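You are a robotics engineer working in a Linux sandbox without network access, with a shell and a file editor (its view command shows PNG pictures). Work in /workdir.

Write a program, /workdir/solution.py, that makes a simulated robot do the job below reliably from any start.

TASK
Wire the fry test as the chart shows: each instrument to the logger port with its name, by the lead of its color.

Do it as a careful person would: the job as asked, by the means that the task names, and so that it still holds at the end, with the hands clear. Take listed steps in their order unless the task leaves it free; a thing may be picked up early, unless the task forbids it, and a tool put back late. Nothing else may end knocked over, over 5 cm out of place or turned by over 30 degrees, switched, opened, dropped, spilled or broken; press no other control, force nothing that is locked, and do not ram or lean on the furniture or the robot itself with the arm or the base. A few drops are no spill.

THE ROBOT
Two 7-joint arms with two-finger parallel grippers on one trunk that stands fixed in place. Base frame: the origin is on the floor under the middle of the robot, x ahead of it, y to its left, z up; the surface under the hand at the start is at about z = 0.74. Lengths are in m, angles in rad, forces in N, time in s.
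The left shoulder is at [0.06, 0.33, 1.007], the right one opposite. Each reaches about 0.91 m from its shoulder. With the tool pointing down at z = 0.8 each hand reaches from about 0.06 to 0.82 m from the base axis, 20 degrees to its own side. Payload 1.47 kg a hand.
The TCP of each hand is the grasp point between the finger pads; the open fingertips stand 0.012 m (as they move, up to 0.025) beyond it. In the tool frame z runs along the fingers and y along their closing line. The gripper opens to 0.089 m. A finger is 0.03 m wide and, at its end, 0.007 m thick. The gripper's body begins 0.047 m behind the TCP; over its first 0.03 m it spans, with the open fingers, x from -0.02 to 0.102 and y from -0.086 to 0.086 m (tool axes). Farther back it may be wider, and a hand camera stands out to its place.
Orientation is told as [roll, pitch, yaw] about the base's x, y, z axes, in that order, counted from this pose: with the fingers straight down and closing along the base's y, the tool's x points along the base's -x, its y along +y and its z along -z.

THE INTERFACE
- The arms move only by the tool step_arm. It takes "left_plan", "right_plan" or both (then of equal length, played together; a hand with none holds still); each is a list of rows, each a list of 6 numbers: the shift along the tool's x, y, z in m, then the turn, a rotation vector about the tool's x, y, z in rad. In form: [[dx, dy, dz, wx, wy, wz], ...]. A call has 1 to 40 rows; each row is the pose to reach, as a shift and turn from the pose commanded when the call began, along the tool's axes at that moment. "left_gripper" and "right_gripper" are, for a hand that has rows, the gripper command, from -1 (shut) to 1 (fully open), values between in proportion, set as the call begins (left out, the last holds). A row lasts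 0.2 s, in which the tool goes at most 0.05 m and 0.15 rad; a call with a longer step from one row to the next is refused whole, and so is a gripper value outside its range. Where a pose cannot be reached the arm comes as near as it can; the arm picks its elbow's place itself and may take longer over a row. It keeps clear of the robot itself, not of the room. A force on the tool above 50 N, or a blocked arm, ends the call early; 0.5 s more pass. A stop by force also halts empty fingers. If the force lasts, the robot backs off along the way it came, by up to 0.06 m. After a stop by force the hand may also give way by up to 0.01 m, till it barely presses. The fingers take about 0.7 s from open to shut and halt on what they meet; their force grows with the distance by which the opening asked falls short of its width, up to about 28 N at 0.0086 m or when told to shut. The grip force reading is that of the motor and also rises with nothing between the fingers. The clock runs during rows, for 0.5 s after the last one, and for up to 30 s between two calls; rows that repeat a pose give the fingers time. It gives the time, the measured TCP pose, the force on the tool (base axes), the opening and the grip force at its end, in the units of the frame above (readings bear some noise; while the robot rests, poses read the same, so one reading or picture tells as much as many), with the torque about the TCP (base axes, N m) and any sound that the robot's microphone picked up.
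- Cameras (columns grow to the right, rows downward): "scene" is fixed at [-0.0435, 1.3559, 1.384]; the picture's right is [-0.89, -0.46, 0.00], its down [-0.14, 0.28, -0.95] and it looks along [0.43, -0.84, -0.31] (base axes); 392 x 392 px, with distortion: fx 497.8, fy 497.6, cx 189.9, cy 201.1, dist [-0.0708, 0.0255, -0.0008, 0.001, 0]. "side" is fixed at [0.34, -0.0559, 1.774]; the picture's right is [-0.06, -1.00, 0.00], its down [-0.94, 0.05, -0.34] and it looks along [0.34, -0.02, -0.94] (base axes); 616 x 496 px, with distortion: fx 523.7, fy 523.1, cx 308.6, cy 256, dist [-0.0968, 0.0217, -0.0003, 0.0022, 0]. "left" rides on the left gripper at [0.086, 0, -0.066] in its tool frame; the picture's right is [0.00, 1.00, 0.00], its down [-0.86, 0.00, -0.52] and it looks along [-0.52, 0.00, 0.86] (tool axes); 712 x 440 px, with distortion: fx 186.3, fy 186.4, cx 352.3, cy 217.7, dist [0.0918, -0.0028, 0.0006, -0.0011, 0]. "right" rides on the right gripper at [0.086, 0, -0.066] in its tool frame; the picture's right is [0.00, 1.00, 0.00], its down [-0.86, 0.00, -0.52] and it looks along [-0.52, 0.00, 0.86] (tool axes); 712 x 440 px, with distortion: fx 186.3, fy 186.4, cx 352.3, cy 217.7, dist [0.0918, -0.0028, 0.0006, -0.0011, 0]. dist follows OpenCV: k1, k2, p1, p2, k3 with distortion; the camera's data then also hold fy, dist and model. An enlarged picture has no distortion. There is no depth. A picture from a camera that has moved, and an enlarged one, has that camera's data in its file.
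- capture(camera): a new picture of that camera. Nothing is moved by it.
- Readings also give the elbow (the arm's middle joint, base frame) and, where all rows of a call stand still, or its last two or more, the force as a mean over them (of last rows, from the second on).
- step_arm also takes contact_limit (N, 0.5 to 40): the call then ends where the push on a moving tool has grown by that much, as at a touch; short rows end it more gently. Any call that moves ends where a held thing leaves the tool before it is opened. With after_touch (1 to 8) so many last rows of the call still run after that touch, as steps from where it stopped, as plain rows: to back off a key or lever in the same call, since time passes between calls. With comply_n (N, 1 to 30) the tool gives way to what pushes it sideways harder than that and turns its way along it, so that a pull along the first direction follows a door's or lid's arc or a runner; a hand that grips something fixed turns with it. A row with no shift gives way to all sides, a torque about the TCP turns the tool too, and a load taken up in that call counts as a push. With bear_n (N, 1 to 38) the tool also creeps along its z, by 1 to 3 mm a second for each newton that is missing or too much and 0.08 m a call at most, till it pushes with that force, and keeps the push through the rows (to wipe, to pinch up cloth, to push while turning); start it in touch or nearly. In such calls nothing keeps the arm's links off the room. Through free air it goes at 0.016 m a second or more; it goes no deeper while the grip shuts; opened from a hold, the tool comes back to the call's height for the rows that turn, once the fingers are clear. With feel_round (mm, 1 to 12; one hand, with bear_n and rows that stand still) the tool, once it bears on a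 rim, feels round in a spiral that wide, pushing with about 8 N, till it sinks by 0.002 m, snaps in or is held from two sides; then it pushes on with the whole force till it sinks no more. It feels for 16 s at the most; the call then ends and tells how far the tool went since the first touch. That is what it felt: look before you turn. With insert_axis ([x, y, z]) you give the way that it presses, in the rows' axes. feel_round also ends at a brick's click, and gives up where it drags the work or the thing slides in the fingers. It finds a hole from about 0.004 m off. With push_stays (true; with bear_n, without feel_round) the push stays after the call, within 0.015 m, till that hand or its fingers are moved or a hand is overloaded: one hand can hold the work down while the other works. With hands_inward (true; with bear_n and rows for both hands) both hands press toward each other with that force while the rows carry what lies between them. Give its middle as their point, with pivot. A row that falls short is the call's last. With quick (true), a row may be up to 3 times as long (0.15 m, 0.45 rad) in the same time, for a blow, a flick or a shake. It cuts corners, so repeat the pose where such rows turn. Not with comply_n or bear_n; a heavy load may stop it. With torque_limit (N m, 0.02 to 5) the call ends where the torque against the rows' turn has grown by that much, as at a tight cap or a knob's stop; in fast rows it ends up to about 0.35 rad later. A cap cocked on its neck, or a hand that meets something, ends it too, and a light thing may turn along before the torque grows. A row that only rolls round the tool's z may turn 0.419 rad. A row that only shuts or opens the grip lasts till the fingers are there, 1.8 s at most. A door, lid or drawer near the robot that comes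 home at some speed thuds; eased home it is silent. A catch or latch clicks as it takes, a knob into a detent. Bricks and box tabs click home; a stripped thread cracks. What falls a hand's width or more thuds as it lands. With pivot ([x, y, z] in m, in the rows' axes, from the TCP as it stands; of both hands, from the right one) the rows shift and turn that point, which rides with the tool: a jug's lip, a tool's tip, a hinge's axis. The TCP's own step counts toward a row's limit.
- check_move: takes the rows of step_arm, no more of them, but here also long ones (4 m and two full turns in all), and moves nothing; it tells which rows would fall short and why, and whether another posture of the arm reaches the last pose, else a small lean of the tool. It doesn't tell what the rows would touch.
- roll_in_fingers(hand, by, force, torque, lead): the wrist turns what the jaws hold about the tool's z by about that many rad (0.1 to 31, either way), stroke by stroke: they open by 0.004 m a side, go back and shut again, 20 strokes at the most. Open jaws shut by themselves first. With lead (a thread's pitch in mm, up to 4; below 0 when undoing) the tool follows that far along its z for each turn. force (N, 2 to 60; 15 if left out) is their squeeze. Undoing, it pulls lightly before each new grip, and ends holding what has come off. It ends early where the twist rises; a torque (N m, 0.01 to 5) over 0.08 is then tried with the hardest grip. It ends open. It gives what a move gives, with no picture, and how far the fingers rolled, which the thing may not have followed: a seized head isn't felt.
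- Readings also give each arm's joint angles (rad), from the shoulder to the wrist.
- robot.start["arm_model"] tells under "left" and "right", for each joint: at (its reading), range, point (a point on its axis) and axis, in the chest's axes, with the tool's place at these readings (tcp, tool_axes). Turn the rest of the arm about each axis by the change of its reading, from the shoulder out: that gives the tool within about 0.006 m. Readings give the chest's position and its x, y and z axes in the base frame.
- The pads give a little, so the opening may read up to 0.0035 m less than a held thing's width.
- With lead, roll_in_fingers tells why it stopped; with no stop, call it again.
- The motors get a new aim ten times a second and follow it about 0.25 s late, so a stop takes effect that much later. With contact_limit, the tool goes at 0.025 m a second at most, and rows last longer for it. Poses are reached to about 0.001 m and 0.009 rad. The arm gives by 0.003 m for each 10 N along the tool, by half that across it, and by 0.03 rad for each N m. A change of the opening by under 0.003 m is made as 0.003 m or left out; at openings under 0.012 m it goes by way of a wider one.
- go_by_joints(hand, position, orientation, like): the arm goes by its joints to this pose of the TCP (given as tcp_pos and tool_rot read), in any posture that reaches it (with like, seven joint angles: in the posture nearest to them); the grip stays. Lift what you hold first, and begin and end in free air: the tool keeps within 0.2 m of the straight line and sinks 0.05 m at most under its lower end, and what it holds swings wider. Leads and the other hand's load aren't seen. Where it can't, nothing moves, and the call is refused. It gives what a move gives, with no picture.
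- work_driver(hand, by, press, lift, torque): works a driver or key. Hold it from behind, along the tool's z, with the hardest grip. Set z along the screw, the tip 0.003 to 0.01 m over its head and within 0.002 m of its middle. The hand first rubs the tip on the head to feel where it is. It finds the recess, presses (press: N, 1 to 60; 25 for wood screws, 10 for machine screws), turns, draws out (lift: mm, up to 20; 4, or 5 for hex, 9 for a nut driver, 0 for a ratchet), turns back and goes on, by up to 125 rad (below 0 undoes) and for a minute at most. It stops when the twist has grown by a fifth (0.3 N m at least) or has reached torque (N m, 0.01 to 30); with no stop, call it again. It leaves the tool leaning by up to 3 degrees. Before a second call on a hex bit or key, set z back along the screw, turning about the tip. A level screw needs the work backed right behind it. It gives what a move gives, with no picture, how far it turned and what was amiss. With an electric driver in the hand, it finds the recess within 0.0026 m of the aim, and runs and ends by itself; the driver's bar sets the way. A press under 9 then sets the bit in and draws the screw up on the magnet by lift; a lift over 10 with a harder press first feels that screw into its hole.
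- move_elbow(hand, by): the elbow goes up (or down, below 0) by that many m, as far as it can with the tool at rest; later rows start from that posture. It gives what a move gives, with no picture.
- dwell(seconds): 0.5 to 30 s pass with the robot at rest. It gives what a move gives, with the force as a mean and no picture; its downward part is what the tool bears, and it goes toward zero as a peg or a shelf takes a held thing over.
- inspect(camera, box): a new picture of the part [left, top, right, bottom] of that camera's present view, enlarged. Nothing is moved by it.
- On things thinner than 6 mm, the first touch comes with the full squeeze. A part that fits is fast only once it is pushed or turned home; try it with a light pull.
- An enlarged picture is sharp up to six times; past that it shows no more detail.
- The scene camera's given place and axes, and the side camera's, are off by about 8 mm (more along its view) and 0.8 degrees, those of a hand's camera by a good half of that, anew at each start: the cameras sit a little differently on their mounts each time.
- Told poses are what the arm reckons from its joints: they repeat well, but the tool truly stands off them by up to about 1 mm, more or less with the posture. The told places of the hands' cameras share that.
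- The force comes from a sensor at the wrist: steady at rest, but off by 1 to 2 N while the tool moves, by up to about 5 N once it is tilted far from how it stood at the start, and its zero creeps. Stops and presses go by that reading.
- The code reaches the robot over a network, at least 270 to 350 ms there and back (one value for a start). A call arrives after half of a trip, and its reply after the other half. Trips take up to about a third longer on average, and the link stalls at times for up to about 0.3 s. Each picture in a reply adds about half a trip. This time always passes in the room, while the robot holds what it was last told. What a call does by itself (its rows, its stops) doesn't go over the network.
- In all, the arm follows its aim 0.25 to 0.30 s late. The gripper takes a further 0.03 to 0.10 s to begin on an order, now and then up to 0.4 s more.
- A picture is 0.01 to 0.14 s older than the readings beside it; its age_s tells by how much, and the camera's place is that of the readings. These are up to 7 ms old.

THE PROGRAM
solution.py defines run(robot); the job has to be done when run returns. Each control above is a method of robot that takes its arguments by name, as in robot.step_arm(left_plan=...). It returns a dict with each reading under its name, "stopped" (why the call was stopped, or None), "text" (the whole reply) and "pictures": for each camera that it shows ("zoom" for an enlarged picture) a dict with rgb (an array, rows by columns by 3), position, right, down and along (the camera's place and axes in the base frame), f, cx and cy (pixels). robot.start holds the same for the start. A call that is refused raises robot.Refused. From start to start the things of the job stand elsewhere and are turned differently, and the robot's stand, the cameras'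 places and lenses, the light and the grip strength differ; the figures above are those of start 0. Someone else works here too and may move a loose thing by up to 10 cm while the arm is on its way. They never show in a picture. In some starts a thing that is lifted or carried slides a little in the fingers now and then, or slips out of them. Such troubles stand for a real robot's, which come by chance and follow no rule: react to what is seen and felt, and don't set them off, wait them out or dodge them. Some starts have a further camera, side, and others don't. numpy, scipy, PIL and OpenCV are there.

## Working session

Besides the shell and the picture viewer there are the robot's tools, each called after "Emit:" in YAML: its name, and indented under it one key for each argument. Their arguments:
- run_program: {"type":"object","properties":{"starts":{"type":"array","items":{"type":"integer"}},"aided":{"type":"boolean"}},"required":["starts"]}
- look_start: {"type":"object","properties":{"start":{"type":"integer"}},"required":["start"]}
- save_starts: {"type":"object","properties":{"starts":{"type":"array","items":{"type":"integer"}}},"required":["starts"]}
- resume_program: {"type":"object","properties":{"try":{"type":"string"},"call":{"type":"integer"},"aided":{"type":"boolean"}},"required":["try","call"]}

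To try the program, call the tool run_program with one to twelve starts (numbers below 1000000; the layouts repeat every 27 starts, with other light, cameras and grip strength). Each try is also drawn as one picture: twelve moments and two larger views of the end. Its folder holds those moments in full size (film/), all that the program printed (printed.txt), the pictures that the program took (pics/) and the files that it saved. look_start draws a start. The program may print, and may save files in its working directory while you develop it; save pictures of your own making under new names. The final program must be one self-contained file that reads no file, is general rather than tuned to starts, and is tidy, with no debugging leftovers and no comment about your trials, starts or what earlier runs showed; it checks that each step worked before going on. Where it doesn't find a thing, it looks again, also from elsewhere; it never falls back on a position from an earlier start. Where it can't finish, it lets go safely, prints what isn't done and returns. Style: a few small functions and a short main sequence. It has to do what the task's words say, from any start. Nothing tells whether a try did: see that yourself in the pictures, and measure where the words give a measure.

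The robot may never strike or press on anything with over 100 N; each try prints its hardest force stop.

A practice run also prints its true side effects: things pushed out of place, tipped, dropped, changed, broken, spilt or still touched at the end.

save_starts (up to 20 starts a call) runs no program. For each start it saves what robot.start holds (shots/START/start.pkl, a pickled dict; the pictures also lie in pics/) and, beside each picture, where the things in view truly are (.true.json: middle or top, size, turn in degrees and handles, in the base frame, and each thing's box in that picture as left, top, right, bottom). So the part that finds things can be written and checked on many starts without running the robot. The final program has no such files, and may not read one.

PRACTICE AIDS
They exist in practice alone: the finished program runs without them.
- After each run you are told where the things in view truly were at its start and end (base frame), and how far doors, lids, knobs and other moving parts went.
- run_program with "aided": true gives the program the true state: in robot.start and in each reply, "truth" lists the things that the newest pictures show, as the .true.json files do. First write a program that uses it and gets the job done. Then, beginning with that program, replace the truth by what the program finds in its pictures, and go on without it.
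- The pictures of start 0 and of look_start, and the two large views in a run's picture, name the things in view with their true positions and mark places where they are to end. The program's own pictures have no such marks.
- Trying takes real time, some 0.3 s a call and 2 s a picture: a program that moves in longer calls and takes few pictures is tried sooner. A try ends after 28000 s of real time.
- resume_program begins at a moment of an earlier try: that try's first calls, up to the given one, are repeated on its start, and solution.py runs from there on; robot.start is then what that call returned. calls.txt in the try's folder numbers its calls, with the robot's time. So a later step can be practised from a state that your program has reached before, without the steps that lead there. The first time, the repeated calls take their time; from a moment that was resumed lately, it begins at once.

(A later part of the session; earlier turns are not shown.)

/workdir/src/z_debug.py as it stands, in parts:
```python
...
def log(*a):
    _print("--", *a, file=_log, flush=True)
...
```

Emit:
run_program:
  starts: [0,1,2,3,4,5,6,7]
  aided: true

```text
start 0: the program ran to its end; ended at 567 s after 409 calls; force stops 0; side effects: none; picture: runs/008_start0/film.png
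truly, at the start (base frame, m): yellow lead middle [0.542, 0.11, 0.744]; yellow plug middle [0.665, 0.235, 0.747], turned -106.0 degrees; yellow plug middle [0.577, -0.062, 0.747], turned -106.0 degrees; red lead middle [0.596, 0.222, 0.743]; red plug middle [0.682, 0.309, 0.746], turned -109.0 degrees; red plug middle [0.612, 0.101, 0.746], turned -109.0 degrees; green lead middle [0.588, -0.235, 0.743]; green plug middle [0.651, -0.125, 0.746], turned -95.0 degrees; green plug middle [0.631, -0.354, 0.746], turned -95.0 degrees; white lead middle [0.566, -0.24, 0.743]; white plug middle [0.65, -0.081, 0.745], turned -92.0 degrees; white plug middle [0.641, -0.403, 0.745], turned -92.0 degrees; blue lead middle [0.506, -0.214, 0.741]; blue plug middle [0.652, -0.031, 0.745], turned -102.0 degrees; blue plug middle [0.568, -0.441, 0.745], turned -102.0 degrees
truly, at the end (base frame, m): yellow lead middle [0.601, 0.108, 0.776]; yellow plug middle [0.668, 0.166, 0.752], turned 164.0 degrees; yellow plug middle [0.703, 0.054, 0.776], turned -90.0 degrees; red lead middle [0.622, 0.073, 0.759]; red plug middle [0.703, 0.135, 0.776], turned -90.0 degrees; red plug middle [0.703, 0.012, 0.776], turned -89.0 degrees; green lead middle [0.625, -0.112, 0.761]; green plug middle [0.703, -0.03, 0.776], turned -91.0 degrees; green plug middle [0.703, -0.195, 0.776], turned -90.0 degrees; white lead middle [0.597, -0.228, 0.75]; white plug middle [0.699, -0.072, 0.776], turned -90.0 degrees; white plug middle [0.641, -0.402, 0.745], turned -101.0 degrees; blue lead middle [0.507, -0.25, 0.741]; blue plug middle [0.7, -0.114, 0.776], turned -91.0 degrees; blue plug middle [0.568, -0.441, 0.745], turned -101.0 degrees

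start 1: the program ran to its end; ended at 567 s after 365 calls; force stops 0; side effects: none; picture: runs/008_start1/film.png
truly, at the start (base frame, m): yellow lead middle [0.565, 0.258, 0.743]; yellow plug middle [0.624, 0.423, 0.746], turned -82.0 degrees; yellow plug middle [0.669, 0.116, 0.746], turned -82.0 degrees; red lead middle [0.649, 0.338, 0.743]; red plug middle [0.745, 0.414, 0.746], turned -116.0 degrees; red plug middle [0.65, 0.215, 0.746], turned -116.0 degrees; green lead middle [0.605, -0.16, 0.743]; green plug middle [0.664, -0.048, 0.746], turned -92.0 degrees; green plug middle [0.654, -0.278, 0.746], turned -92.0 degrees; white lead middle [0.535, -0.154, 0.743]; white plug middle [0.626, 0.001, 0.745], turned -94.0 degrees; white plug middle [0.602, -0.32, 0.745], turned -94.0 degrees; blue lead middle [0.524, -0.142, 0.743]; blue plug middle [0.646, 0.059, 0.745], turned -94.0 degrees; blue plug middle [0.617, -0.358, 0.745], turned -94.0 degrees
truly, at the end (base frame, m): yellow lead middle [0.589, 0.237, 0.757]; yellow plug middle [0.703, 0.32, 0.776], turned -90.0 degrees; yellow plug middle [0.703, 0.154, 0.776], turned -90.0 degrees; red lead middle [0.621, 0.171, 0.765]; red plug middle [0.703, 0.235, 0.776], turned -90.0 degrees; red plug middle [0.703, 0.112, 0.776], turned -89.0 degrees; green lead middle [0.624, -0.011, 0.764]; green plug middle [0.703, 0.07, 0.776], turned -91.0 degrees; green plug middle [0.703, -0.095, 0.776], turned -90.0 degrees; white lead middle [0.591, -0.08, 0.758]; white plug middle [0.7, 0.028, 0.776], turned -91.0 degrees; white plug middle [0.7, -0.185, 0.777], turned -90.0 degrees; blue lead middle [0.556, -0.152, 0.753]; blue plug middle [0.7, -0.014, 0.776], turned -91.0 degrees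; blue plug middle [0.696, -0.275, 0.776], turned -90.0 degrees
Traceback (most recent call last):
  File "solution.py", line 466, in run
    _run(REC)
    ~~~~^^^^^
  File "solution.py", line 426, in run
    held = pick(arm, plug)
  File "solution.py", line 340, in pick
    plug = min(same, key=lambda p: np.linalg.norm(p.pose.pos - plug.pose.pos))
ValueError: min() iterable argument is empty

start 2: the program ran to its end; ended at 597 s after 367 calls; force stops 0; side effects: none; picture: runs/008_start2/film.png
truly, at the start (base frame, m): yellow lead middle [0.502, 0.224, 0.743]; yellow plug middle [0.606, 0.365, 0.746], turned -98.0 degrees; yellow plug middle [0.561, 0.058, 0.746], turned -98.0 degrees; red lead middle [0.568, 0.186, 0.743]; red plug middle [0.611, 0.301, 0.746], turned -85.0 degrees; red plug middle [0.632, 0.082, 0.746], turned -85.0 degrees; green lead middle [0.567, -0.183, 0.744]; green plug middle [0.624, -0.072, 0.746], turned -93.0 degrees; green plug middle [0.625, -0.288, 0.747], turned -80.0 degrees; white lead middle [0.568, -0.185, 0.744]; white plug middle [0.637, -0.033, 0.745], turned -95.0 degrees; white plug middle [0.656, -0.353, 0.745], turned -98.0 degrees; blue lead middle [0.467, -0.195, 0.705]; blue plug middle [0.561, 0.014, 0.747], turned -84.0 degrees; blue plug middle [0.566, -0.4, 0.747], turned -95.0 degrees
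truly, at the end (base frame, m): yellow lead middle [0.589, 0.184, 0.757]; yellow plug middle [0.703, 0.27, 0.776], turned -90.0 degrees; yellow plug middle [0.703, 0.104, 0.776], turned -90.0 degrees; red lead middle [0.623, 0.123, 0.759]; red plug middle [0.703, 0.185, 0.776], turned -90.0 degrees; red plug middle [0.703, 0.062, 0.776], turned -89.0 degrees; green lead middle [0.625, -0.07, 0.761]; green plug middle [0.699, 0.02, 0.777], turned -90.0 degrees; green plug middle [0.698, -0.145, 0.777], turned -89.0 degrees; white lead middle [0.603, -0.147, 0.757]; white plug middle [0.7, -0.021, 0.776], turned -91.0 degrees; white plug middle [0.696, -0.236, 0.776], turned -88.0 degrees; blue lead middle [0.552, -0.195, 0.754]; blue plug middle [0.696, -0.064, 0.777], turned -91.0 degrees; blue plug middle [0.699, -0.325, 0.777], turned -90.0 degrees

start 3: the program ran to its end; ended at 596 s after 403 calls; force stops 0; side effects: none; picture: runs/008_start3/film.png
truly, at the start (base frame, m): yellow lead middle [0.516, 0.172, 0.743]; yellow plug middle [0.585, 0.333, 0.746], turned -85.0 degrees; yellow plug middle [0.61, 0.024, 0.746], turned -85.0 degrees; red lead middle [0.609, 0.207, 0.743]; red plug middle [0.687, 0.302, 0.746], turned -103.0 degrees; red plug middle [0.637, 0.088, 0.746], turned -103.0 degrees; green lead middle [0.549, -0.185, 0.745]; green plug middle [0.576, -0.062, 0.747], turned -79.0 degrees; green plug middle [0.628, -0.285, 0.747], turned -77.0 degrees; white lead middle [0.588, -0.26, 0.743]; white plug middle [0.671, -0.101, 0.745], turned -91.0 degrees; white plug middle [0.664, -0.423, 0.745], turned -91.0 degrees; blue lead middle [0.532, -0.241, 0.743]; blue plug middle [0.665, -0.048, 0.745], turned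 -96.0 degrees; blue plug middle [0.62, -0.463, 0.745], turned -96.0 degrees
truly, at the end (base frame, m): yellow lead middle [0.588, 0.137, 0.757]; yellow plug middle [0.703, 0.22, 0.776], turned -90.0 degrees; yellow plug middle [0.703, 0.054, 0.776], turned -90.0 degrees; red lead middle [0.621, 0.072, 0.765]; red plug middle [0.703, 0.135, 0.776], turned -90.0 degrees; red plug middle [0.703, 0.012, 0.776], turned -89.0 degrees; green lead middle [0.625, -0.112, 0.758]; green plug middle [0.701, -0.03, 0.776], turned -91.0 degrees; green plug middle [0.703, -0.195, 0.776], turned -89.0 degrees; white lead middle [0.64, -0.143, 0.781]; white plug middle [0.7, -0.072, 0.777], turned -90.0 degrees; white plug middle [0.696, -0.285, 0.776], turned -89.0 degrees; blue lead middle [0.606, -0.197, 0.759]; blue plug middle [0.7, -0.113, 0.776], turned -94.0 degrees; blue plug middle [0.696, -0.375, 0.777], turned -90.0 degrees

start 4: the program ran to its end; ended at 570 s after 406 calls; force stops 0; side effects: none; picture: runs/008_start4/film.png
truly, at the start (base frame, m): yellow lead middle [0.581, 0.27, 0.745]; yellow plug middle [0.705, 0.415, 0.746], turned -105.0 degrees; yellow plug middle [0.626, 0.115, 0.746], turned -105.0 degrees; red lead middle [0.556, 0.277, 0.743]; red plug middle [0.617, 0.383, 0.746], turned -94.0 degrees; red plug middle [0.602, 0.164, 0.746], turned -94.0 degrees; green lead middle [0.561, -0.157, 0.743]; green plug middle [0.61, -0.04, 0.746], turned -88.0 degrees; green plug middle [0.62, -0.27, 0.746], turned -88.0 degrees; white lead middle [0.524, -0.149, 0.744]; white plug middle [0.633, 0.004, 0.745], turned -93.0 degrees; white plug middle [0.568, -0.311, 0.746], turned -94.0 degrees; blue lead middle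 [0.525, -0.167, 0.743]; blue plug middle [0.607, 0.05, 0.745], turned -83.0 degrees; blue plug middle [0.654, -0.365, 0.745], turned -84.0 degrees
truly, at the end (base frame, m): yellow lead middle [0.628, 0.276, 0.749]; yellow plug middle [0.713, 0.425, 0.746], turned -114.0 degrees; yellow plug middle [0.703, 0.154, 0.776], turned -90.0 degrees; red lead middle [0.624, 0.182, 0.761]; red plug middle [0.703, 0.235, 0.776], turned -90.0 degrees; red plug middle [0.703, 0.112, 0.776], turned -90.0 degrees; green lead middle [0.622, -0.011, 0.766]; green plug middle [0.703, 0.07, 0.776], turned -91.0 degrees; green plug middle [0.7, -0.095, 0.776], turned -90.0 degrees; white lead middle [0.563, -0.11, 0.751]; white plug middle [0.695, 0.029, 0.778], turned -93.0 degrees; white plug middle [0.571, -0.29, 0.745], turned -114.0 degrees; blue lead middle [0.549, -0.18, 0.747]; blue plug middle [0.7, -0.014, 0.776], turned -91.0 degrees; blue plug middle [0.654, -0.365, 0.745], turned -84.0 degrees

start 5: the program ran to its end; ended at 557 s after 359 calls; force stops 0; side effects: none; picture: runs/008_start5/film.png
truly, at the start (base frame, m): yellow lead middle [0.546, 0.141, 0.743]; yellow plug middle [0.582, 0.313, 0.746], turned -74.0 degrees; yellow plug middle [0.668, 0.015, 0.746], turned -74.0 degrees; red lead middle [0.602, 0.22, 0.743]; red plug middle [0.666, 0.325, 0.746], turned -96.0 degrees; red plug middle [0.644, 0.106, 0.746], turned -96.0 degrees; green lead middle [0.588, -0.264, 0.743]; green plug middle [0.616, -0.14, 0.746], turned -78.0 degrees; green plug middle [0.665, -0.365, 0.746], turned -78.0 degrees; white lead middle [0.566, -0.259, 0.743]; white plug middle [0.633, -0.092, 0.745], turned -86.0 degrees; white plug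 middle [0.658, -0.413, 0.745], turned -86.0 degrees; blue lead middle [0.527, -0.241, 0.743]; blue plug middle [0.632, -0.031, 0.745], turned -89.0 degrees; blue plug middle [0.636, -0.449, 0.745], turned -89.0 degrees
truly, at the end (base frame, m): yellow lead middle [0.589, 0.136, 0.757]; yellow plug middle [0.703, 0.22, 0.776], turned -90.0 degrees; yellow plug middle [0.703, 0.054, 0.776], turned -90.0 degrees; red lead middle [0.621, 0.071, 0.764]; red plug middle [0.703, 0.135, 0.776], turned -91.0 degrees; red plug middle [0.703, 0.012, 0.776], turned -89.0 degrees; green lead middle [0.621, -0.111, 0.765]; green plug middle [0.701, -0.03, 0.776], turned -91.0 degrees; green plug middle [0.698, -0.196, 0.777], turned -89.0 degrees; white lead middle [0.588, -0.18, 0.756]; white plug middle [0.696, -0.071, 0.774], turned -91.0 degrees; white plug middle [0.699, -0.285, 0.777], turned -90.0 degrees; blue lead middle [0.557, -0.251, 0.754]; blue plug middle [0.696, -0.113, 0.776], turned -91.0 degrees; blue plug middle [0.7, -0.375, 0.777], turned -90.0 degrees

start 6: the program ran to its end; ended at 517 s after 379 calls; force stops 0; side effects: none; picture: runs/008_start6/film.png
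truly, at the start (base frame, m): yellow lead middle [0.583, 0.267, 0.743]; yellow plug middle [0.663, 0.424, 0.746], turned -89.0 degrees; yellow plug middle [0.668, 0.114, 0.746], turned -89.0 degrees; red lead middle [0.537, 0.207, 0.743]; red plug middle [0.599, 0.313, 0.747], turned -94.0 degrees; red plug middle [0.583, 0.093, 0.746], turned -94.0 degrees; green lead middle [0.559, -0.144, 0.743]; green plug middle [0.619, -0.032, 0.746], turned -93.0 degrees; green plug middle [0.607, -0.262, 0.746], turned -93.0 degrees; white lead middle [0.54, -0.133, 0.743]; white plug middle [0.648, 0.011, 0.745], turned -101.0 degrees; white plug middle [0.589, -0.306, 0.745], turned -101.0 degrees; blue lead middle [0.501, -0.159, 0.743]; blue plug middle [0.607, 0.051, 0.745], turned -90.0 degrees; blue plug middle [0.61, -0.367, 0.745], turned -90.0 degrees
truly, at the end (base frame, m): yellow lead middle [0.591, 0.276, 0.749]; yellow plug middle [0.663, 0.424, 0.746], turned -90.0 degrees; yellow plug middle [0.703, 0.154, 0.776], turned -90.0 degrees; red lead middle [0.599, 0.203, 0.759]; red plug middle [0.598, 0.311, 0.747], turned -79.0 degrees; red plug middle [0.703, 0.112, 0.776], turned -90.0 degrees; green lead middle [0.525, 0.128, 0.744]; green plug middle [0.59, 0.144, 0.746], turned -179.0 degrees; green plug middle [0.565, 0.039, 0.747], turned -79.0 degrees; white lead middle [0.513, -0.088, 0.744]; white plug middle [0.569, 0.086, 0.745], turned -83.0 degrees; white plug middle [0.585, -0.283, 0.745], turned -119.0 degrees; blue lead middle [0.589, -0.085, 0.745]; blue plug middle [0.681, -0.028, 0.745], turned -113.0 degrees; blue plug middle [0.692, -0.012, 0.756], turned -17.0 degrees

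start 7: the program ran to its end; ended at 580 s after 391 calls; force stops 0; side effects: none; picture: runs/008_start7/film.png
truly, at the start (base frame, m): yellow lead middle [0.551, 0.343, 0.743]; yellow plug middle [0.659, 0.481, 0.746], turned -100.0 degrees; yellow plug middle [0.604, 0.176, 0.746], turned -100.0 degrees; red lead middle [0.591, 0.322, 0.743]; red plug middle [0.641, 0.434, 0.746], turned -88.0 degrees; red plug middle [0.648, 0.214, 0.746], turned -88.0 degrees; green lead middle [0.596, -0.114, 0.743]; green plug middle [0.644, 0.004, 0.746], turned -87.0 degrees; green plug middle [0.656, -0.226, 0.746], turned -87.0 degrees; white lead middle [0.562, -0.125, 0.743]; white plug middle [0.606, 0.049, 0.745], turned -78.0 degrees; white plug middle [0.672, -0.266, 0.745], turned -78.0 degrees; blue lead middle [0.478, -0.093, 0.708]; blue plug middle [0.564, 0.119, 0.747], turned -81.0 degrees; blue plug middle [0.585, -0.294, 0.747], turned -92.0 degrees
truly, at the end (base frame, m): yellow lead middle [0.591, 0.346, 0.75]; yellow plug middle [0.659, 0.481, 0.746], turned -100.0 degrees; yellow plug middle [0.703, 0.204, 0.776], turned -90.0 degrees; red lead middle [0.658, 0.097, 0.753]; red plug middle [0.703, 0.162, 0.776], turned -90.0 degrees; red plug middle [0.705, 0.131, 0.747], turned 16.0 degrees; green lead middle [0.558, 0.108, 0.749]; green plug middle [0.652, 0.116, 0.753], turned -180.0 degrees; green plug middle [0.553, 0.005, 0.747], turned -104.0 degrees; white lead middle [0.601, -0.075, 0.75]; white plug middle [0.7, 0.078, 0.777], turned -90.0 degrees; white plug middle [0.664, -0.233, 0.745], turned -90.0 degrees; blue lead middle [0.509, -0.102, 0.74]; blue plug middle [0.695, 0.037, 0.775], turned -92.0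 degrees; blue plug middle [0.585, -0.295, 0.745], turned -94.0 degrees
```

```bash
cd /workdir; for s in 0 1 2 3 4 5 6 7; do echo "== $s"; grep -E '^-- (y0|DO|touch|pushed|BADGRIP|DROPPED|MOVED)' runs/008_start$s/log.txt | cut -c4-90 | sed 's/  */ /g' | awk '/^DO/{printf "\n"} {printf "%s | ", $0}'; echo; done | cut -c1-190
```

```text
== 0
y0 -0.028625963865960783 | 
DO red [0.6243 0.0968 0.746 ] plug 0.013575285234975795 left | touch red 3.6 [-10.3555 -1.3244 -0.2673] | pushed red 14.2 True | 
DO yellow [ 0.5894 -0.0658 0.747 ] plug 0.05566716519687212 left | touch yellow 3.7 [-10.2521 -1.5088 -0.0949] | pushed yellow 14.4 True | 
DO green [ 0.664 -0.1261 0.746 ] park -0.05862596386596078 right | 
DO blue [ 0.6672 -0.0342 0.745 ] plug -0.11254275605847147 right | touch blue -0.1 [-9.0949 0.3988 -0.2942] | pushed blue 9.4 True | 
DO green [ 0.6 -0.059 0.746] park -0.05862596386596078 right | 
DO green [ 0.6 -0.059 0.746] park -0.05862596386596078 right | 
DO green [ 0.601 -0.059 0.746] park -0.05862596386596078 right | 
DO white [ 0.6655 -0.0813 0.745 ] plug -0.07053517094229003 right | touch white 2.0 [-7.0326 0.0329 -0.379 ] | pushed white 9.8 False | 
DO green [ 0.6 -0.06 0.746] plug -0.028625963865960783 right | touch green 4.6 [-9.3642 -0.5627 -0.4003] | pushed green 15.5 True | 
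DO green [ 0.6297 -0.2697 0.747 ] plug -0.19360882726717743 right | touch green 1.9 [-12.0939 -0.1202 -0.2664] | pushed green 16.9 True | 
DO red [0.6853 0.2512 0.746 ] plug 0.136584606400714 left | touch red 3.8 [-10.1651 -1.596 -0.3753] | pushed red 14.0 True | 
DO yellow [0.6644 0.1535 0.752 ] plug 0.22135996799622323 left | BADGRIP 0.0 | 
DO yellow [0.6644 0.1535 0.752 ] plug 0.22135996799622323 left | BADGRIP 0.0 | 
DO yellow [0.6644 0.1535 0.752 ] plug 0.22135996799622323 left | BADGRIP 0.0 | 
DO yellow [0.6644 0.1535 0.752 ] plug 0.22135996799622323 left | BADGRIP 0.0 | 
DO yellow [0.6644 0.1535 0.752 ] plug 0.22135996799622323 left | BADGRIP 0.0 | 
== 1
y0 0.07027769885416364 | 
DO red [0.6617 0.2093 0.746 ] park 0.10027769885416365 left | 
DO yellow [0.6819 0.1176 0.746 ] plug 0.15429496793551445 left | touch yellow 3.1 [-10.8896 -0.6088 -0.5555] | pushed yellow 13.6 True | 
DO red [0.5988 0.0987 0.746 ] plug 0.11229227584170783 left | touch red 2.6 [-11.41 -0.4923 -0.6411] | pushed red 13.3 True | 
DO green [ 0.677 -0.0485 0.746 ] park 0.04027769885416364 left | 
DO white [ 0.6415 -0.0001 0.745 ] plug 0.02822180420039542 left | touch white 2.0 [-7.0011 -0.6309 -0.4809] | pushed white 10.3 True | 
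DO blue [0.6615 0.0579 0.745 ] plug -0.013704946462181816 left | touch blue 1.7 [-7.2517 -0.1284 -0.2145] | pushed blue 10.3 True | 
DO green [0.608 0.0311 0.746 ] plug 0.07027769885416364 left | touch green 4.7 [-9.3343 -0.4777 -0.3752] | pushed green 14.8 True | 
DO red [0.6567 0.3001 0.746 ] plug 0.23524320234527837 left | touch red 6.4 [-7.5602 -0.7585 -0.564 ] | pushed red 14.6 True | 
DO green [ 0.633 -0.1779 0.746 ] plug -0.09469095384680563 right | touch green 1.8 [-12.1511 -0.3773 -0.2302] | pushed green 14.0 True | 
DO yellow [0.637 0.4243 0.746 ] plug 0.32006792328068573 left | touch yellow 3.2 [-10.7765 -0.5058 -0.2655] | pushed yellow 13.4 True | 
DO white [ 0.6168 -0.323 0.745 ] plug -0.18479196731382075 right | touch white 0.6 [-8.4089 0.3317 0.2215] | pushed white 9.1 True | 
DO blue [ 0.6325 -0.359 0.745 ] plug -0.27502462640341596 right | touch blue 0.9 [-8.1315 -0.1393 -0.0518] | pushed blue 3.8 False | 
DO blue [ 0.7115 -0.275 0.776 ] plug -0.27502462640341596 right | 
== 2
y0 0.020450229033400765 | 
DO red [0.645 0.0831 0.746 ] plug 0.06262475644829144 left | touch red 5.2 [-8.8374 -0.4719 -0.1451] | pushed red 15.3 True | 
DO yellow [0.5739 0.0562 0.746 ] plug 0.1045937316203289 left | touch yellow 8.2 [-5.815 -0.2885 -0.4141] | pushed yellow 14.0 True | 
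DO green [ 0.637 -0.0727 0.746 ] park 0.01045022903340077 right | 
DO blue [0.5764 0.0156 0.747 ] plug -0.06336730066260289 right | touch blue 3.2 [-5.7718 0.0805 -0.779 ] | pushed blue 5.8 False | 
DO blue [ 0.6847 -0.0678 0.746 ] plug -0.06336730066260289 right | touch blue 2.6 [-6.3719 0.4198 -0.2772] | pushed blue 6.6 False | 
DO white [ 0.6509 -0.0358 0.746 ] plug -0.021627463247710386 right | touch white 1.8 [-7.1962 0.1844 -0.4969] | pushed white 10.8 True | 
DO green [0.6509 0.0126 0.746 ] plug 0.020450229033400765 left | touch green 1.0 [-12.9758 -0.2344 -0.3923] | pushed green 8.8 False | 
DO green [ 0.6242 -0.234 0.747 ] plug -0.14454017673701122 right | touch green 4.5 [-9.4738 0.0894 0.1589] | pushed green 10.2 False | 
DO red [0.6268 0.3013 0.746 ] plug 0.18548053911851922 left | touch red 6.9 [-7.1025 -0.073 -0.2565] | pushed red 16.5 True | 
DO yellow [0.619 0.3639 0.746 ] plug 0.2702981167814181 left | touch yellow 6.3 [-7.6653 -0.5338 -0.3618] | pushed yellow 16.0 True | 
DO white [ 0.673 -0.3517 0.745 ] plug -0.23462264608993993 right | touch white 2.3 [-6.7485 0.609 -0.1287] | pushed white 5.6 False | 
DO blue [ 0.5814 -0.4029 0.745 ] plug -0.32453993650381946 right | touch blue 5.7 [-3.3433 -0.311 0.083 ] | pushed blue 12.0 True | 
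== 3
y0 -0.030763158809981928 | 
DO red [0.6497 0.0851 0.746 ] park -0.0007631588099819148 left | 
DO yellow [0.623 0.0251 0.746 ] plug 0.053280466472057836 left | touch yellow 7.0 [-7.0433 0.7704 -0.2712] | pushed yellow 15.6 True | 
DO red [0.56 0. 0.746] plug 0.0112510750690114 left | touch red 1.3 [-12.7147 -0.2109 -0.136 ] | pushed red 16.4 True | 
DO white [ 0.6865 -0.1013 0.745 ] park -0.010763158809981917 right | 
DO blue [ 0.6804 -0.0496 0.745 ] plug -0.11476582019597306 right | touch blue 3.0 [-6.0403 0.6141 -0.4551] | pushed blue 10.1 True | 
DO green [ 0.619 -0.09 0.747] park -0.060763158809981926 right | 
DO green [ 0.5991 -0.0603 0.746 ] park -0.060763158809981926 right | 
DO white [ 0.6285 -0.0117 0.745 ] plug -0.0727808393509362 right | touch white -0.4 [-9.376 0.5543 -0.7043] | pushed white 8.3 True | 
DO green [ 0.601 -0.0599 0.746 ] plug -0.030763158809981928 right | touch green 1.0 [-12.9671 1.3138 -0.3202] | pushed green 13.7 False | 
DO green [ 0.6448 -0.2755 0.747 ] plug -0.19585756172243857 right | touch green 6.8 [-7.1938 0.2753 -0.4123] | pushed green 16.8 True | 
DO red [0.628 0.2035 0.746 ] plug 0.13435754962938898 left | touch red 5.4 [-8.6386 0.4786 -0.314 ] | pushed red 15.0 True | 
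DO yellow [0.5979 0.3336 0.746 ] plug 0.21957560800755865 left | touch yellow 7.0 [-7.0094 0.5732 -0.1806] | pushed yellow 13.2 True | 
DO white [ 0.675 -0.3234 0.745 ] plug -0.2859950019969303 right | touch white 2.1 [-6.9123 0.1587 0.0576] | pushed white 5.9 False | 
DO blue [ 0.6288 -0.4651 0.745 ] plug -0.37561366811338864 right | touch blue 8.7 [-0.322 -0.9593 -0.3835] | pushed blue 13.0 False | 
== 4
y0 0.06947175331154413 | 
DO red [0.615 0.1631 0.746 ] park 0.09947175331154415 left | 
DO yellow [0.6386 0.1116 0.746 ] plug 0.15358007948604938 left | touch yellow 4.4 [-9.5645 0.0199 -0.4692] | pushed yellow 15.1 True | 
DO red [0.5779 0.0717 0.746 ] plug 0.11151911417262507 left | touch red 6.4 [-7.5598 -0.0111 -0.1924] | pushed red 15.0 True | 
DO green [ 0.623 -0.0395 0.746 ] park 0.07947175331154414 left | 
DO white [0.6485 0.0032 0.745 ] park 0.09947175331154415 left | 
DO blue [0.6224 0.0519 0.745 ] plug -0.014766028496742302 left | touch blue 0.8 [-8.2227 -0.8727 -0.4131] | pushed blue 10.2 True | 
DO white [0.6374 0.0984 0.747 ] plug 0.027307947731064364 left | touch white 1.3 [-7.6929 -0.7906 -0.0885] | pushed white 6.9 False | 
DO green [0.56 0.0792 0.746 ] plug 0.06947175331154413 left | touch green 4.6 [-9.4133 0.1604 -0.0176] | pushed green 14.5 True | 
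DO green [ 0.5981 -0.1497 0.747 ] plug -0.09556880173713761 right | touch green 4.7 [-9.2542 0.4659 -0.0548] | pushed green 11.0 False | 
DO red [0.6061 0.3377 0.746 ] plug 0.2345269865589615 left | touch red 4.9 [-9.0869 -0.0852 -0.097 ] | pushed red 15.7 True | 
DO yellow [0.7249 0.4197 0.746 ] plug 0.31965671406338475 left | BADGRIP 0.0 | 
DO yellow [0.7249 0.4197 0.746 ] plug 0.31965671406338475 left | BADGRIP 0.0 | 
DO yellow [0.7249 0.4197 0.746 ] plug 0.31965671406338475 left | BADGRIP 0.0 | 
DO yellow [0.7249 0.4197 0.746 ] plug 0.31965671406338475 left | BADGRIP 0.0 | 
DO yellow [0.7249 0.4197 0.746 ] plug 0.31965671406338475 left | BADGRIP 0.0 | 
DO yellow [0.7249 0.4197 0.746 ] plug 0.31965671406338475 left | BADGRIP 0.0 | 
== 5
y0 -0.029775475546350783 | 
DO red [0.6569 0.1046 0.746 ] park 0.00022452445364922954 left | 
DO yellow [0.6836 0.0194 0.746 ] plug 0.05433761632199035 left | touch yellow 5.8 [-8.1762 -0.7049 -0.8983] | pushed yellow 16.1 True | 
DO red [ 0.578 -0.0015 0.746 ] plug 0.012232713604278496 left | touch red 5.0 [-9.0244 -0.2891 -0.2948] | pushed red 15.4 True | 
DO green [ 0.6287 -0.1373 0.746 ] park -0.05977547554635078 right | 
DO white [ 0.6485 -0.0909 0.745 ] plug -0.07174560594134828 right | touch white 0.7 [-8.2796 0.5614 0.4427] | pushed white 7.6 False | 
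DO blue [ 0.6475 -0.0307 0.745 ] plug -0.11377274962385678 right | touch blue 1.8 [-7.2399 -0.2881 -0.5515] | pushed blue 6.8 False | 
DO green [ 0.579 -0.0575 0.746 ] plug -0.029775475546350783 right | touch green 9.1 [-4.9389 -0.4049 -0.0228] | pushed green 18.3 False | 
DO red [0.6239 0.2116 0.746 ] plug 0.13536195983143068 left | touch red 1.2 [-12.8295 -0.3352 -0.079 ] | pushed red 16.6 True | 
DO green [ 0.633 -0.2701 0.747 ] plug -0.19491789923271347 right | touch green 9.4 [-4.5711 -0.0102 0.3066] | pushed green 15.5 False | 
DO yellow [0.595 0.3159 0.746 ] plug 0.22038661757069772 left | touch yellow 4.5 [-9.5437 -0.3458 -0.2987] | pushed yellow 15.0 True | 
DO white [ 0.673 -0.4137 0.745 ] plug -0.2849741964940684 right | touch white 6.7 [-2.3375 0.4403 0.2473] | pushed white 13.5 True | 
DO blue [ 0.6514 -0.4486 0.745 ] plug -0.3746441518917222 right | touch blue 2.2 [-6.8116 0.2004 -0.6438] | pushed blue 10.2 True | 
== 6
y0 0.06974031169695927 | 
DO yellow [0.681 0.1142 0.746 ] plug 0.15364871552655662 left | touch yellow 2.2 [-11.8365 0.1246 -0.5731] | pushed yellow 14.8 True | 
DO red [0.596 0.0921 0.746 ] plug 0.11165156436684956 left | touch red 2.3 [-11.7312 0.1302 -0.8317] | pushed red 12.2 True | 
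DO green [ 0.632 -0.0327 0.746 ] park 0.08974031169695929 left | 
DO white [0.6632 0.008 0.745 ] park 0.08974031169695929 left | 
DO blue [0.6225 0.051 0.745 ] plug -0.014191667894324536 left | touch blue -0.7 [-9.6671 -0.2961 -0.6171] | pushed blue 2.5 False | 
DO green [ 0.5868 -0.0707 0.747 ] park 0.03974031169695927 left | 
DO blue [ 0.7105 -0.014 0.778 ] plug -0.014191667894324536 right | MOVED Plug(colour='blue', pose=Pose(pos=array([ 0.6255, -0.367 , 0.745 ]), rot=array([ | touch blue -3.8 [-12.8222 0.989 2.
DO blue [ 0.6953 -0.0281 0.745 ] park 0.04974031169695927 left | BADGRIP 0.0 | 
DO blue [0.6965 0.0028 0.756 ] plug -0.014191667894324536 right | BADGRIP 0.0 | 
DO blue [0.6965 0.0028 0.756 ] plug -0.014191667894324536 right | BADGRIP 0.0 | 
DO blue [0.6965 0.0028 0.756 ] plug -0.014191667894324536 right | BADGRIP 0.0 | 
DO blue [0.6965 0.0028 0.756 ] plug -0.014191667894324536 right | BADGRIP 0.0 | 
DO blue [0.6965 0.0028 0.756 ] plug -0.014191667894324536 right | BADGRIP 0.0 | 
DO blue [0.6965 0.0028 0.756 ] plug -0.014191667894324536 right | BADGRIP 0.0 | 
DO blue [0.6965 0.0028 0.756 ] plug -0.014191667894324536 right | BADGRIP 0.0 | 
DO blue [0.6965 0.0028 0.756 ] plug -0.014191667894324536 right | BADGRIP 0.0 | 
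== 7
y0 0.11958404730691555 | 
DO red [0.661 0.2145 0.746 ] park 0.12958404730691556 left | 
DO yellow [0.6168 0.1737 0.746 ] plug 0.20347692432079717 left | touch yellow 4.1 [-9.9187 -1.05 -0.1956] | pushed yellow 14.0 True | 
DO red [0.7055 0.1094 0.75 ] plug 0.16156953168390345 left | touch red -1.1 [-15.063 -0.8204 -0.0115] | pushed red 3.9 False | 
DO red [0.705 0.162 0.775] plug 0.16156953168390345 left | MOVED Plug(colour='red', pose=Pose(pos=array([0.6367, 0.3787, 0.746 ]), rot=array([[ 0. | touch red 6.5 [-7.5314 0.1792 -0.3828] | 
DO green [0.657 0.0047 0.746 ] park 0.09958404730691556 left | 
DO white [0.6212 0.0522 0.745 ] park 0.13958404730691557 left | 
DO white [0.6355 0.1375 0.754 ] plug 0.0775952944139808 left | touch white -1.3 [-10.3281 -0.5487 -0.5295] | pushed white 8.4 True | 
DO green [ 0.616 -0.0389 0.747 ] park 0.08958404730691555 left | 
DO blue [0.5792 0.122 0.747 ] plug 0.0357119915304565 left | touch blue -0.2 [-9.2378 0.5075 -0.6361] | pushed blue 10.8 False | 
DO blue [0.7105 0.0365 0.775 ] plug 0.0357119915304565 left | MOVED Plug(colour='blue', pose=Pose(pos=array([ 0.6005, -0.2961, 0.745 ]), rot=array([ | BADGRIP 0.0 | 
DO blue [0.7105 0.0365 0.775 ] plug 0.0357119915304565 left | MOVED Plug(colour='blue', pose=Pose(pos=array([ 0.6005, -0.2961, 0.745 ]), rot=array([ | BADGRIP 0.0 | 
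DO blue [0.7105 0.0365 0.775 ] plug 0.0357119915304565 left | MOVED Plug(colour='blue', pose=Pose(pos=array([ 0.6005, -0.2961, 0.745 ]), rot=array([ | BADGRIP 0.0 | 
DO blue [0.7105 0.0365 0.775 ] plug 0.0357119915304565 left | MOVED Plug(colour='blue', pose=Pose(pos=array([ 0.6005, -0.2961, 0.745 ]), rot=array([ | BADGRIP 0.0 | 
DO blue [0.7105 0.0365 0.775 ] plug 0.0357119915304565 left | MOVED Plug(colour='blue', pose=Pose(pos=array([ 0.6005, -0.2961, 0.745 ]), rot=array([ | BADGRIP 0.0 | 
DO blue [0.7105 0.0365 0.775 ] plug 0.0357119915304565 left | MOVED Plug(colour='blue', pose=Pose(pos=array([ 0.6005, -0.2961, 0.745 ]), rot=array([ | BADGRIP 0.0 | 
DO blue [0.7105 0.0365 0.775 ] plug 0.0357119915304565 left | MOVED Plug(colour='blue', pose=Pose(pos=array([ 0.6005, -0.2961, 0.745 ]), rot=array([ | BADGRIP 0.0 | 
```

```bash
cd /workdir; cat > lg.sh <<'EOF'
#!/bin/bash
# lg.sh run start pattern after [nth]
awk -v pat="$3" -v n="$4" -v k="${5:-1}" '$0 ~ pat {c++; if (c==k) left=n} left>0 {print; left--}' /workdir/runs/$1_start$2/log.txt | sed 's/  */ /g; s/_plan//; s/step_arm //' | cut -c1-${W:-260}
EOF
chmod +x lg.sh; ./lg.sh 008 2 "DO blue" 28; echo; W=700 ./lg.sh 008 2 "touch green" 14; echo; W=700 ./lg.sh 008 0 "touch white" 12
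```

```text
-- DO blue [0.5764 0.0156 0.747 ] plug -0.06336730066260289 right
117 183.2 left=6 [0.4979, 0.4488, 0.9915] [-0.001, 0.003, -0.002] [-0.2, 0.1, 0.0] 0.0888 
118 185.7 right=8 right_gripper=-0.33 [0.5927, 0.013, 0.8609] [0.0, -0.311, 0.105] [-0.2, 0.3, 0.3] 0.0304 
119 None inspect camera=right {'4.09 times; it has an f, cx and cy of its own': ''}
120 187.9 right=3 [0.5534, 0.013, 0.8206] [0.0, -0.311, 0.105] [0.1, 0.2, 0.0] 0.0304 
121 None inspect camera=right {'4.06 times; it has an f, cx and cy of its own': ''}
122 189.6 right=1 [0.5534, 0.0131, 0.7948] [0.0, -0.309, 0.105] [0.2, 0.0, -0.1] 0.0304 
123 191.9 contact_limit=5 right=7 [0.5538, 0.0129, 0.7704] [0.0, -0.311, 0.104] [0.0, 0.0, 0.1] 0.0304 
124 None inspect camera=right {'6.06 times; it has an f, cx and cy of its own': ''}
125 194.2 right=3 right_gripper=-1.0 [0.5538, 0.0128, 0.7706] [0.0, -0.311, 0.104] [0.1, -0.1, 0.4] 0.0188 
126 None inspect camera=right {'6.05 times; it has an f, cx and cy of its own': ''}
127 198.0 right=11 [0.6568, -0.0637, 0.8265] [0.004, -0.311, -0.002] [0.4, 0.1, -0.3] 0.0188 
128 199.5 right=3 [0.6567, -0.0636, 0.8026] [0.002, -0.312, -0.002] [0.1, 0.1, -0.1] 0.0188 
129 200.8 right=2 [0.656, -0.0633, 0.8014] [-0.002, -0.297, 0.0] [0.0, 0.0, -0.1] 0.0188 
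130 None inspect camera=right {'6.05 times; it has an f, cx and cy of its own': ''}
131 203.1 right=4 [0.6795, -0.0637, 0.803] [0.0, -0.307, -0.002] [-0.2, 0.1, -0.1] 0.0188 
132 204.5 right=2 [0.6765, -0.0635, 0.8015] [0.0, -0.307, 0.0] [0.0, 0.2, -0.1] 0.0188 
133 207.4 contact_limit=4 right=14 [0.6844, -0.0633, 0.8007] [0.002, -0.304, -0.002] [-0.5, -0.1, 0.1] 0.0188 {'stopped': "stopped in row 10 (right hand): the force on the tool changed by as much as was asked; the commanded pose now lies on the row's line, as 
-- touch blue 3.2 [-5.7718 0.0805 -0.779 ]
134 211.0 contact_limit=40 right=13 [0.6876, -0.0637, 0.8015] [-0.01, -0.281, 0.003] [-25.2, -9.4, 6.6] 0.0184 
-- pushed blue 5.8 False
135 213.6 right=3 right_gripper=-0.33 [0.6873, -0.0637, 0.8016] [-0.012, -0.281, 0.003] [-0.2, 0.1, 0.0] 0.03 
136 215.1 right=3 [0.6921, -0.0632, 0.8419] [-0.002, -0.3, 0.0] [0.0, 0.2, 0.0] 0.0304 
137 None inspect camera=right {'4.06 times; it has an f, cx and cy of its own': ''}
138 216.9 right=2 right_gripper=-0.33 [0.682, -0.063, 0.8806] [-0.002, -0.3, 0.0] [0.0, 0.1, -0.2] 0.03 
139 219.4 left=7 left_gripper=1.0 [0.5583, 0.2188, 0.9704] [0.002, 0.003, 0.0] [0.1, 0.2, 0.1] 0.0888 
140 221.8 right=7 right_gripper=1.0 [0.5605, -0.2193, 0.9715] [-0.003, 0.003, 0.002] [0.2, 0.2, -0.2] 0.0888 
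141 None inspect camera=left {'2.41 times; it has an f, cx and cy of its own': ''}

-- touch green 1.0 [-12.9758 -0.2344 -0.3923]
217 340.7 bear_n=38 feel_round=4 insert_axis=[-0.95, 0.01, 0.3] left=5 [0.69, 0.0189, 0.8029] [0.04, -0.127, 0.005] [-2.5, 1.1, 1.7] 0.0132 {'stopped': 'stopped in row 5 (left hand): it sank and bears again, or is held from two sides; the commanded pose is now the measured one', 'the left tool went since the first touch': [0.0112, -0.0012, 0.0023], 'stopped in row 5 (left hand)': 'it sank and bears again, or is held from two sides; the commanded pose is now the measured one'}
-- time: 340.7
left_tcp_pos: [0.69, 0.0189, 0.8029]
left_tool_rot: [0.04, -0.127, 0.005]
left_contact_force: [-2.5, 1.1, 1.7]
left_mean force: [-19.58, 2.38, 3.1]
left_wrist_torque: [-0.05, -0.06, 0.0]
left_finger_gap: 0.0132
left_grip_force: 28.2
left_joint angles: [0.044, 1.115, 0.843, 1.093, -0.92, 1.182, -2.269]
left_elbow: [0.3369, 0.279, 1.1041]
right_tcp_pos: [0.5008, -0.4496, 0.9899]
right_tool_rot: [0.0, 0.005, 0.002]

-- touch white 2.0 [-7.0326 0.0329 -0.379 ]
226 324.9 bear_n=38 feel_round=4 insert_axis=[-0.96, -0.0, 0.29] right=5 [0.6957, -0.0713, 0.8022] [-0.012, -0.138, 0.01] [-1.8, -1.1, 1.4] 0.018 {'stopped': 'stopped in row 5 (right hand): it sank and bears again, or is held from two sides; the commanded pose is now the measured one', 'the right tool went since the first touch': [0.0119, -0.0007, 0.0021], 'stopped in row 5 (right hand)': 'it sank and bears again, or is held from two sides; the commanded pose is now the measured one'}
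-- time: 324.9
left_tcp_pos: [0.4963, 0.4501, 0.9918]
left_tool_rot: [0.005, -0.002, 0.005]
left_contact_force: [0.3, -0.5, -0.5]
left_mean force: [0.11, -0.04, -0.26]
left_wrist_torque: [0.05, 0.03, -0.01]
left_finger_gap: 0.0884
left_grip_force: 0.0
left_joint angles: [-1.796, 0.644, 1.819, 2.012, -0.642, 1.36, -2.901]
left_elbow: [0.0728, 0.5031, 1.2491]
```

```bash
cd /workdir; for s in 0 1 2 3 4 5 6; do echo "== $s"; grep -B1 -E '^-- pushed' runs/008_start$s/log.txt | grep -v '^--$' | sed -E 's/.*(bear_n|contact_limit)=([0-9]+).*(left|right)_plan=[0-9]+/\1 \3/; s/\{.stopped.: ."?stopped in row [0-9]+ \([a-z]+ hand\): (.{20}).*/\1/; s/\{.heard.*/heard/' | paste - - | cut -c1-170; done
```

```text
== 0
contact_limit left [0.6913, 0.0119, 0.8005] [0.003, -0.288, 0.003] [-14.8, 2.4, 4.1] 0.0128 heard	-- pushed red 14.2 True
contact_limit left [0.6915, 0.0539, 0.8005] [0.005, -0.284, 0.0] [-13.5, 1.4, 2.5] 0.0128 heard	-- pushed yellow 14.4 True
ri	-- pushed blue 9.4 True
right_grip_force: 27	-- pushed white 9.8 False
contact_limit right [0.6925, -0.0292, 0.7997] [-0.004, -0.288, -0.003] [-19.8, -8.8, 5.5] 0.0132 heard	-- pushed green 15.5 True
right_grip_force: 27	-- pushed green 16.9 True
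contact_limit left [0.691, 0.1349, 0.8018] [0.0, -0.288, -0.004] [-15.1, 0.4, 4.5] 0.0132 heard	-- pushed red 14.0 True
== 1
contact_limit left [0.6914, 0.1536, 0.8004] [0.007, -0.293, -0.005] [-18.2, 4.1, 5.4] 0.0133 heard	-- pushed yellow 13.6 True
contact_limit left [0.6917, 0.1116, 0.8014] [0.007, -0.279, -0.002] [-16.3, 3.1, 5.1] 0.0129 heard	-- pushed red 13.3 True
right_joi	-- pushed white 10.3 True
rig	-- pushed blue 10.3 True
contact_limit left [0.693, 0.0692, 0.8003] [0.007, -0.285, 0.0] [-17.7, 5.7, 5.2] 0.0129 heard	-- pushed green 14.8 True
contact_limit left [0.6923, 0.2346, 0.8002] [0.002, -0.288, 0.0] [-22.4, 3.5, 7.4] 0.0129 heard	-- pushed red 14.6 True
righ	-- pushed green 14.0 True
contact_limit left [0.691, 0.3196, 0.8014] [0.005, -0.29, -0.004] [-18.1, 1.5, 4.5] 0.0129 heard	-- pushed yellow 13.4 True
right_grip_force: 27.6	-- pushed white 9.1 True
right_j	-- pushed blue 3.8 False
== 2
contact_limit left [0.6921, 0.062, 0.8005] [0.002, -0.286, 0.0] [-16.6, 4.2, 3.3] 0.0128 heard	-- pushed red 15.3 True
contact_limit left [0.6909, 0.1039, 0.8005] [0.007, -0.277, -0.004] [-28.2, 7.7, 8.1] 0.0132 heard	-- pushed yellow 14.0 True
contact_limit right [0.6876, -0.0637, 0.8015] [-0.01, -0.281, 0.003] [-25.2, -9.4, 6.6] 0.0184 	-- pushed blue 5.8 False
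contact_limit right [0.6884, -0.0629, 0.8027] [-0.012, -0.279, 0.002] [-20.7, -7.4, 5.8] 0.018 	-- pushed blue 6.6 False
	-- pushed white 10.8 True
right_joint 	-- pushed green 8.8 False
contact_limit right [0.687, -0.1443, 0.7998] [-0.01, -0.283, 0.005] [-31.2, -8.9, 9.4] 0.0132 	-- pushed green 10.2 False
contact_limit left [0.6933, 0.185, 0.7995] [0.005, -0.288, 0.0] [-20.1, 3.2, 6.5] 0.0128 heard	-- pushed red 16.5 True
contact_limit left [0.6925, 0.27, 0.8007] [0.009, -0.285, 0.0] [-23.2, 4.7, 6.6] 0.0128 heard	-- pushed yellow 16.0 True
right	-- pushed white 5.6 False
contact_limit right [0.6943, -0.3243, 0.8021] [-0.003, -0.286, 0.002] [-16.6, -1.8, 5.8] 0.018 heard	-- pushed blue 12.0 True
== 3
contact_limit left [0.6927, 0.0536, 0.8008] [0.009, -0.288, -0.003] [-19.7, 8.1, 5.9] 0.0127 heard	-- pushed yellow 15.6 True
right_	-- pushed red 16.4 True
contact_limit right [0.692, -0.1141, 0.8028] [0.0, -0.286, 0.0] [-14.8, -3.8, 3.7] 0.0181 heard	-- pushed blue 10.1 True
right_jo	-- pushed white 8.3 True
	-- pushed green 13.7 False
contact_limit right [0.6938, -0.1955, 0.8005] [-0.009, -0.279, 0.007] [-18.1, -2.8, 2.9] 0.0132 heard	-- pushed green 16.8 True
contact_limit left [0.6921, 0.1348, 0.8004] [0.007, -0.286, -0.002] [-21.2, 6.4, 5.7] 0.0127 heard	-- pushed red 15.0 True
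contact_limit left [0.6906, 0.2197, 0.7996] [0.004, -0.281, 0.002] [-31.8, 9.0, 8.8] 0.0127 heard	-- pushed yellow 13.2 True
ri	-- pushed white 5.9 False
contact_limit right [0.6948, -0.3753, 0.7996] [0.0, -0.274, 0.0] [-24.6, 0.0, 5.6] 0.0181 	-- pushed blue 13.0 False
== 4
contact_limit left [0.6923, 0.1534, 0.8004] [0.007, -0.286, -0.002] [-18.8, 4.9, 6.5] 0.0129 heard	-- pushed yellow 15.1 True
contact_limit left [0.6918, 0.1114, 0.8001] [0.012, -0.29, -0.002] [-21.6, 7.4, 7.8] 0.0129 heard	-- pushed red 15.0 True
right_	-- pushed blue 10.2 True
right_	-- pushed white 6.9 False
contact_limit left [0.6915, 0.0692, 0.8004] [0.008, -0.283, 0.0] [-17.9, 4.6, 4.5] 0.0129 heard	-- pushed green 14.5 True
contact_limit right [0.6878, -0.0946, 0.801] [-0.011, -0.279, 0.004] [-28.9, -8.5, 6.8] 0.0132 	-- pushed green 11.0 False
contact_limit left [0.6931, 0.2344, 0.8] [0.005, -0.284, -0.002] [-19.2, 4.0, 6.6] 0.0129 heard	-- pushed red 15.7 True
== 5
contact_limit left [0.6926, 0.0536, 0.7994] [0.005, -0.286, -0.004] [-19.9, 6.3, 6.0] 0.0129 heard	-- pushed yellow 16.1 True
contact_limit left [0.6918, 0.0114, 0.8005] [0.012, -0.285, 0.0] [-18.6, 6.2, 4.2] 0.0129 heard	-- pushed red 15.4 True
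	-- pushed white 7.6 False
rig	-- pushed blue 6.8 False
contact_limit right [0.6946, -0.0296, 0.8012] [-0.009, -0.285, -0.003] [-23.1, -7.0, 4.2] 0.0132 	-- pushed green 18.3 False
r	-- pushed red 16.6 True
contact_limit right [0.6922, -0.1946, 0.8028] [-0.015, -0.272, 0.007] [-33.0, -7.9, 8.8] 0.0132 	-- pushed green 15.5 False
contact_limit left [0.692, 0.2198, 0.7994] [0.004, -0.287, -0.002] [-16.7, 1.8, 4.0] 0.0129 heard	-- pushed yellow 15.0 True
contact_limit right [0.6945, -0.2848, 0.8037] [-0.005, -0.288, 0.0] [-16.4, -2.9, 4.3] 0.018 heard	-- pushed white 13.5 True
right	-- pushed blue 10.2 True
== 6
righ	-- pushed yellow 14.8 True
right	-- pushed red 12.2 True
righ	-- pushed blue 2.5 False
right_j	-- pushed blue 0.3 False
```

```bash
cd /workdir; cat > rec.py <<'EOF'
import pickle,glob,cv2,numpy as np,sys
def load(run,start):
    out=[]
    with open(glob.glob(f'/workdir/runs/{run}_start{start}/rec.pkl')[0],'rb') as f:
        while True:
            try: out.append(pickle.load(f))
            except Exception: break
    cal=[o for o in out if o[0]=='cal']
    return [o for o in out if o[0]!='cal'], (cal[0][2] if cal else None)
def sheet(ims,cols=3,w=534,name='v/a.png'):
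    h=w*440//712
    T=[]
    for tag,im in ims:
        im=cv2.resize(np.ascontiguousarray(np.clip(im,0,255).astype(np.uint8)[:,:,::-1]),(w,h),interpolation=cv2.INTER_AREA); cv2.putText(im,str(tag),(4,18),0,.6,(0,255,255),2); T.append(im)
    while len(T)%cols: T.append(T[0]*0)
    cv2.imwrite('/workdir/'+name,np.vstack([np.hstack(T[i:i+cols]) for i in range(0,len(T),cols)]))
if __name__=='__main__':
    ims=[]
    for spec in sys.argv[2:]:
        s,idx=spec.split(':'); o,_=load(sys.argv[1],s)
        for part in idx.split(','):
            a,b=(part.split('-')*2)[:2]
            ims+=[(f'{s}:{i}',list(o[i][2]['pictures'].values())[0]['rgb']) for i in range(int(a),int(b)+1) if o[i][0] in('inspect','capture')]
    sheet(ims,cols=3 if len(ims)>4 else 2,w=480 if len(ims)>4 else 712)
EOF
./lg.sh 008 5 "DO green" 26 2 | cut -c1-150; python3 rec.py 008 2:119-137
```

```text
-- DO green [ 0.579 -0.0575 0.746 ] plug -0.029775475546350783 right
192 302.5 left=6 [0.4956, 0.4493, 0.99] [-0.001, -0.009, 0.004] [-0.3, -0.7, 0.9] 0.0888 
193 304.5 right=6 right_gripper=-0.33 [0.5974, -0.0603, 0.8612] [-0.002, -0.318, 0.028] [-0.2, 0.4, -0.1] 0.0297 
194 None inspect camera=right {'4.08 times; it has an f, cx and cy of its own': ''}
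195 306.6 right=3 [0.5581, -0.0601, 0.8203] [-0.002, -0.318, 0.028] [-0.5, 0.1, -0.1] 0.0297 
196 None inspect camera=right {'4.06 times; it has an f, cx and cy of its own': ''}
197 308.3 right=1 [0.5585, -0.0599, 0.7957] [-0.002, -0.318, 0.028] [-0.7, 0.1, -0.4] 0.0297 
198 310.6 contact_limit=5 right=7 [0.5588, -0.0602, 0.771] [-0.002, -0.318, 0.028] [-0.5, 0.1, 0.0] 0.0297 
199 None inspect camera=right {'6.05 times; it has an f, cx and cy of its own': ''}
200 313.2 right=3 right_gripper=-1.0 [0.5589, -0.0602, 0.7713] [-0.002, -0.318, 0.028] [-0.5, 0.0, 0.0] 0.0132 
201 None inspect camera=right {'6.05 times; it has an f, cx and cy of its own': ''}
202 316.7 right=10 [0.6585, -0.0321, 0.8271] [0.002, -0.314, -0.009] [-1.0, -0.2, -0.3] 0.0132 
203 318.2 right=3 [0.6588, -0.0326, 0.8036] [0.002, -0.314, -0.009] [-0.5, -0.1, -0.3] 0.0132 
204 319.5 right=2 [0.6549, -0.0287, 0.8001] [-0.004, -0.3, 0.007] [0.0, -0.4, -0.4] 0.0129 
205 None inspect camera=right {'6.06 times; it has an f, cx and cy of its own': ''}
206 321.7 right=4 [0.6763, -0.032, 0.8035] [-0.001, -0.312, -0.001] [-0.5, -0.3, -0.1] 0.0129 
207 323.0 right=2 [0.6716, -0.0299, 0.8015] [0.005, -0.307, -0.005] [-0.5, -0.1, -0.2] 0.0129 
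208 327.0 contact_limit=4 right=15 [0.6849, -0.0302, 0.801] [0.003, -0.304, -0.003] [-3.1, 0.2, -0.4] 0.0129 
-- touch green 9.1 [-4.9389 -0.4049 -0.0228]
209 331.6 contact_limit=40 right=19 [0.6946, -0.0296, 0.8012] [-0.009, -0.285, -0.003] [-23.1, -7.0, 4.2] 0.0132 
-- pushed green 18.3 False
210 334.2 right=3 right_gripper=-0.33 [0.6946, -0.0297, 0.8013] [-0.009, -0.286, -0.002] [-1.1, -0.2, 0.1] 0.03 
211 335.7 right=3 [0.6978, -0.0294, 0.8426] [0.002, -0.304, -0.006] [-0.3, 0.2, -0.1] 0.03 
212 None inspect camera=right {'4.06 times; it has an f, cx and cy of its own': ''}
213 337.5 right=2 right_gripper=-0.33 [0.6869, -0.0298, 0.8825] [0.002, -0.304, -0.004] [-0.3, -0.1, -0.3] 0.03 
214 339.9 left=7 left_gripper=1.0 [0.5568, 0.2195, 0.9698] [0.002, -0.005, 0.005] [0.1, -0.1, 0.5] 0.0888 
```

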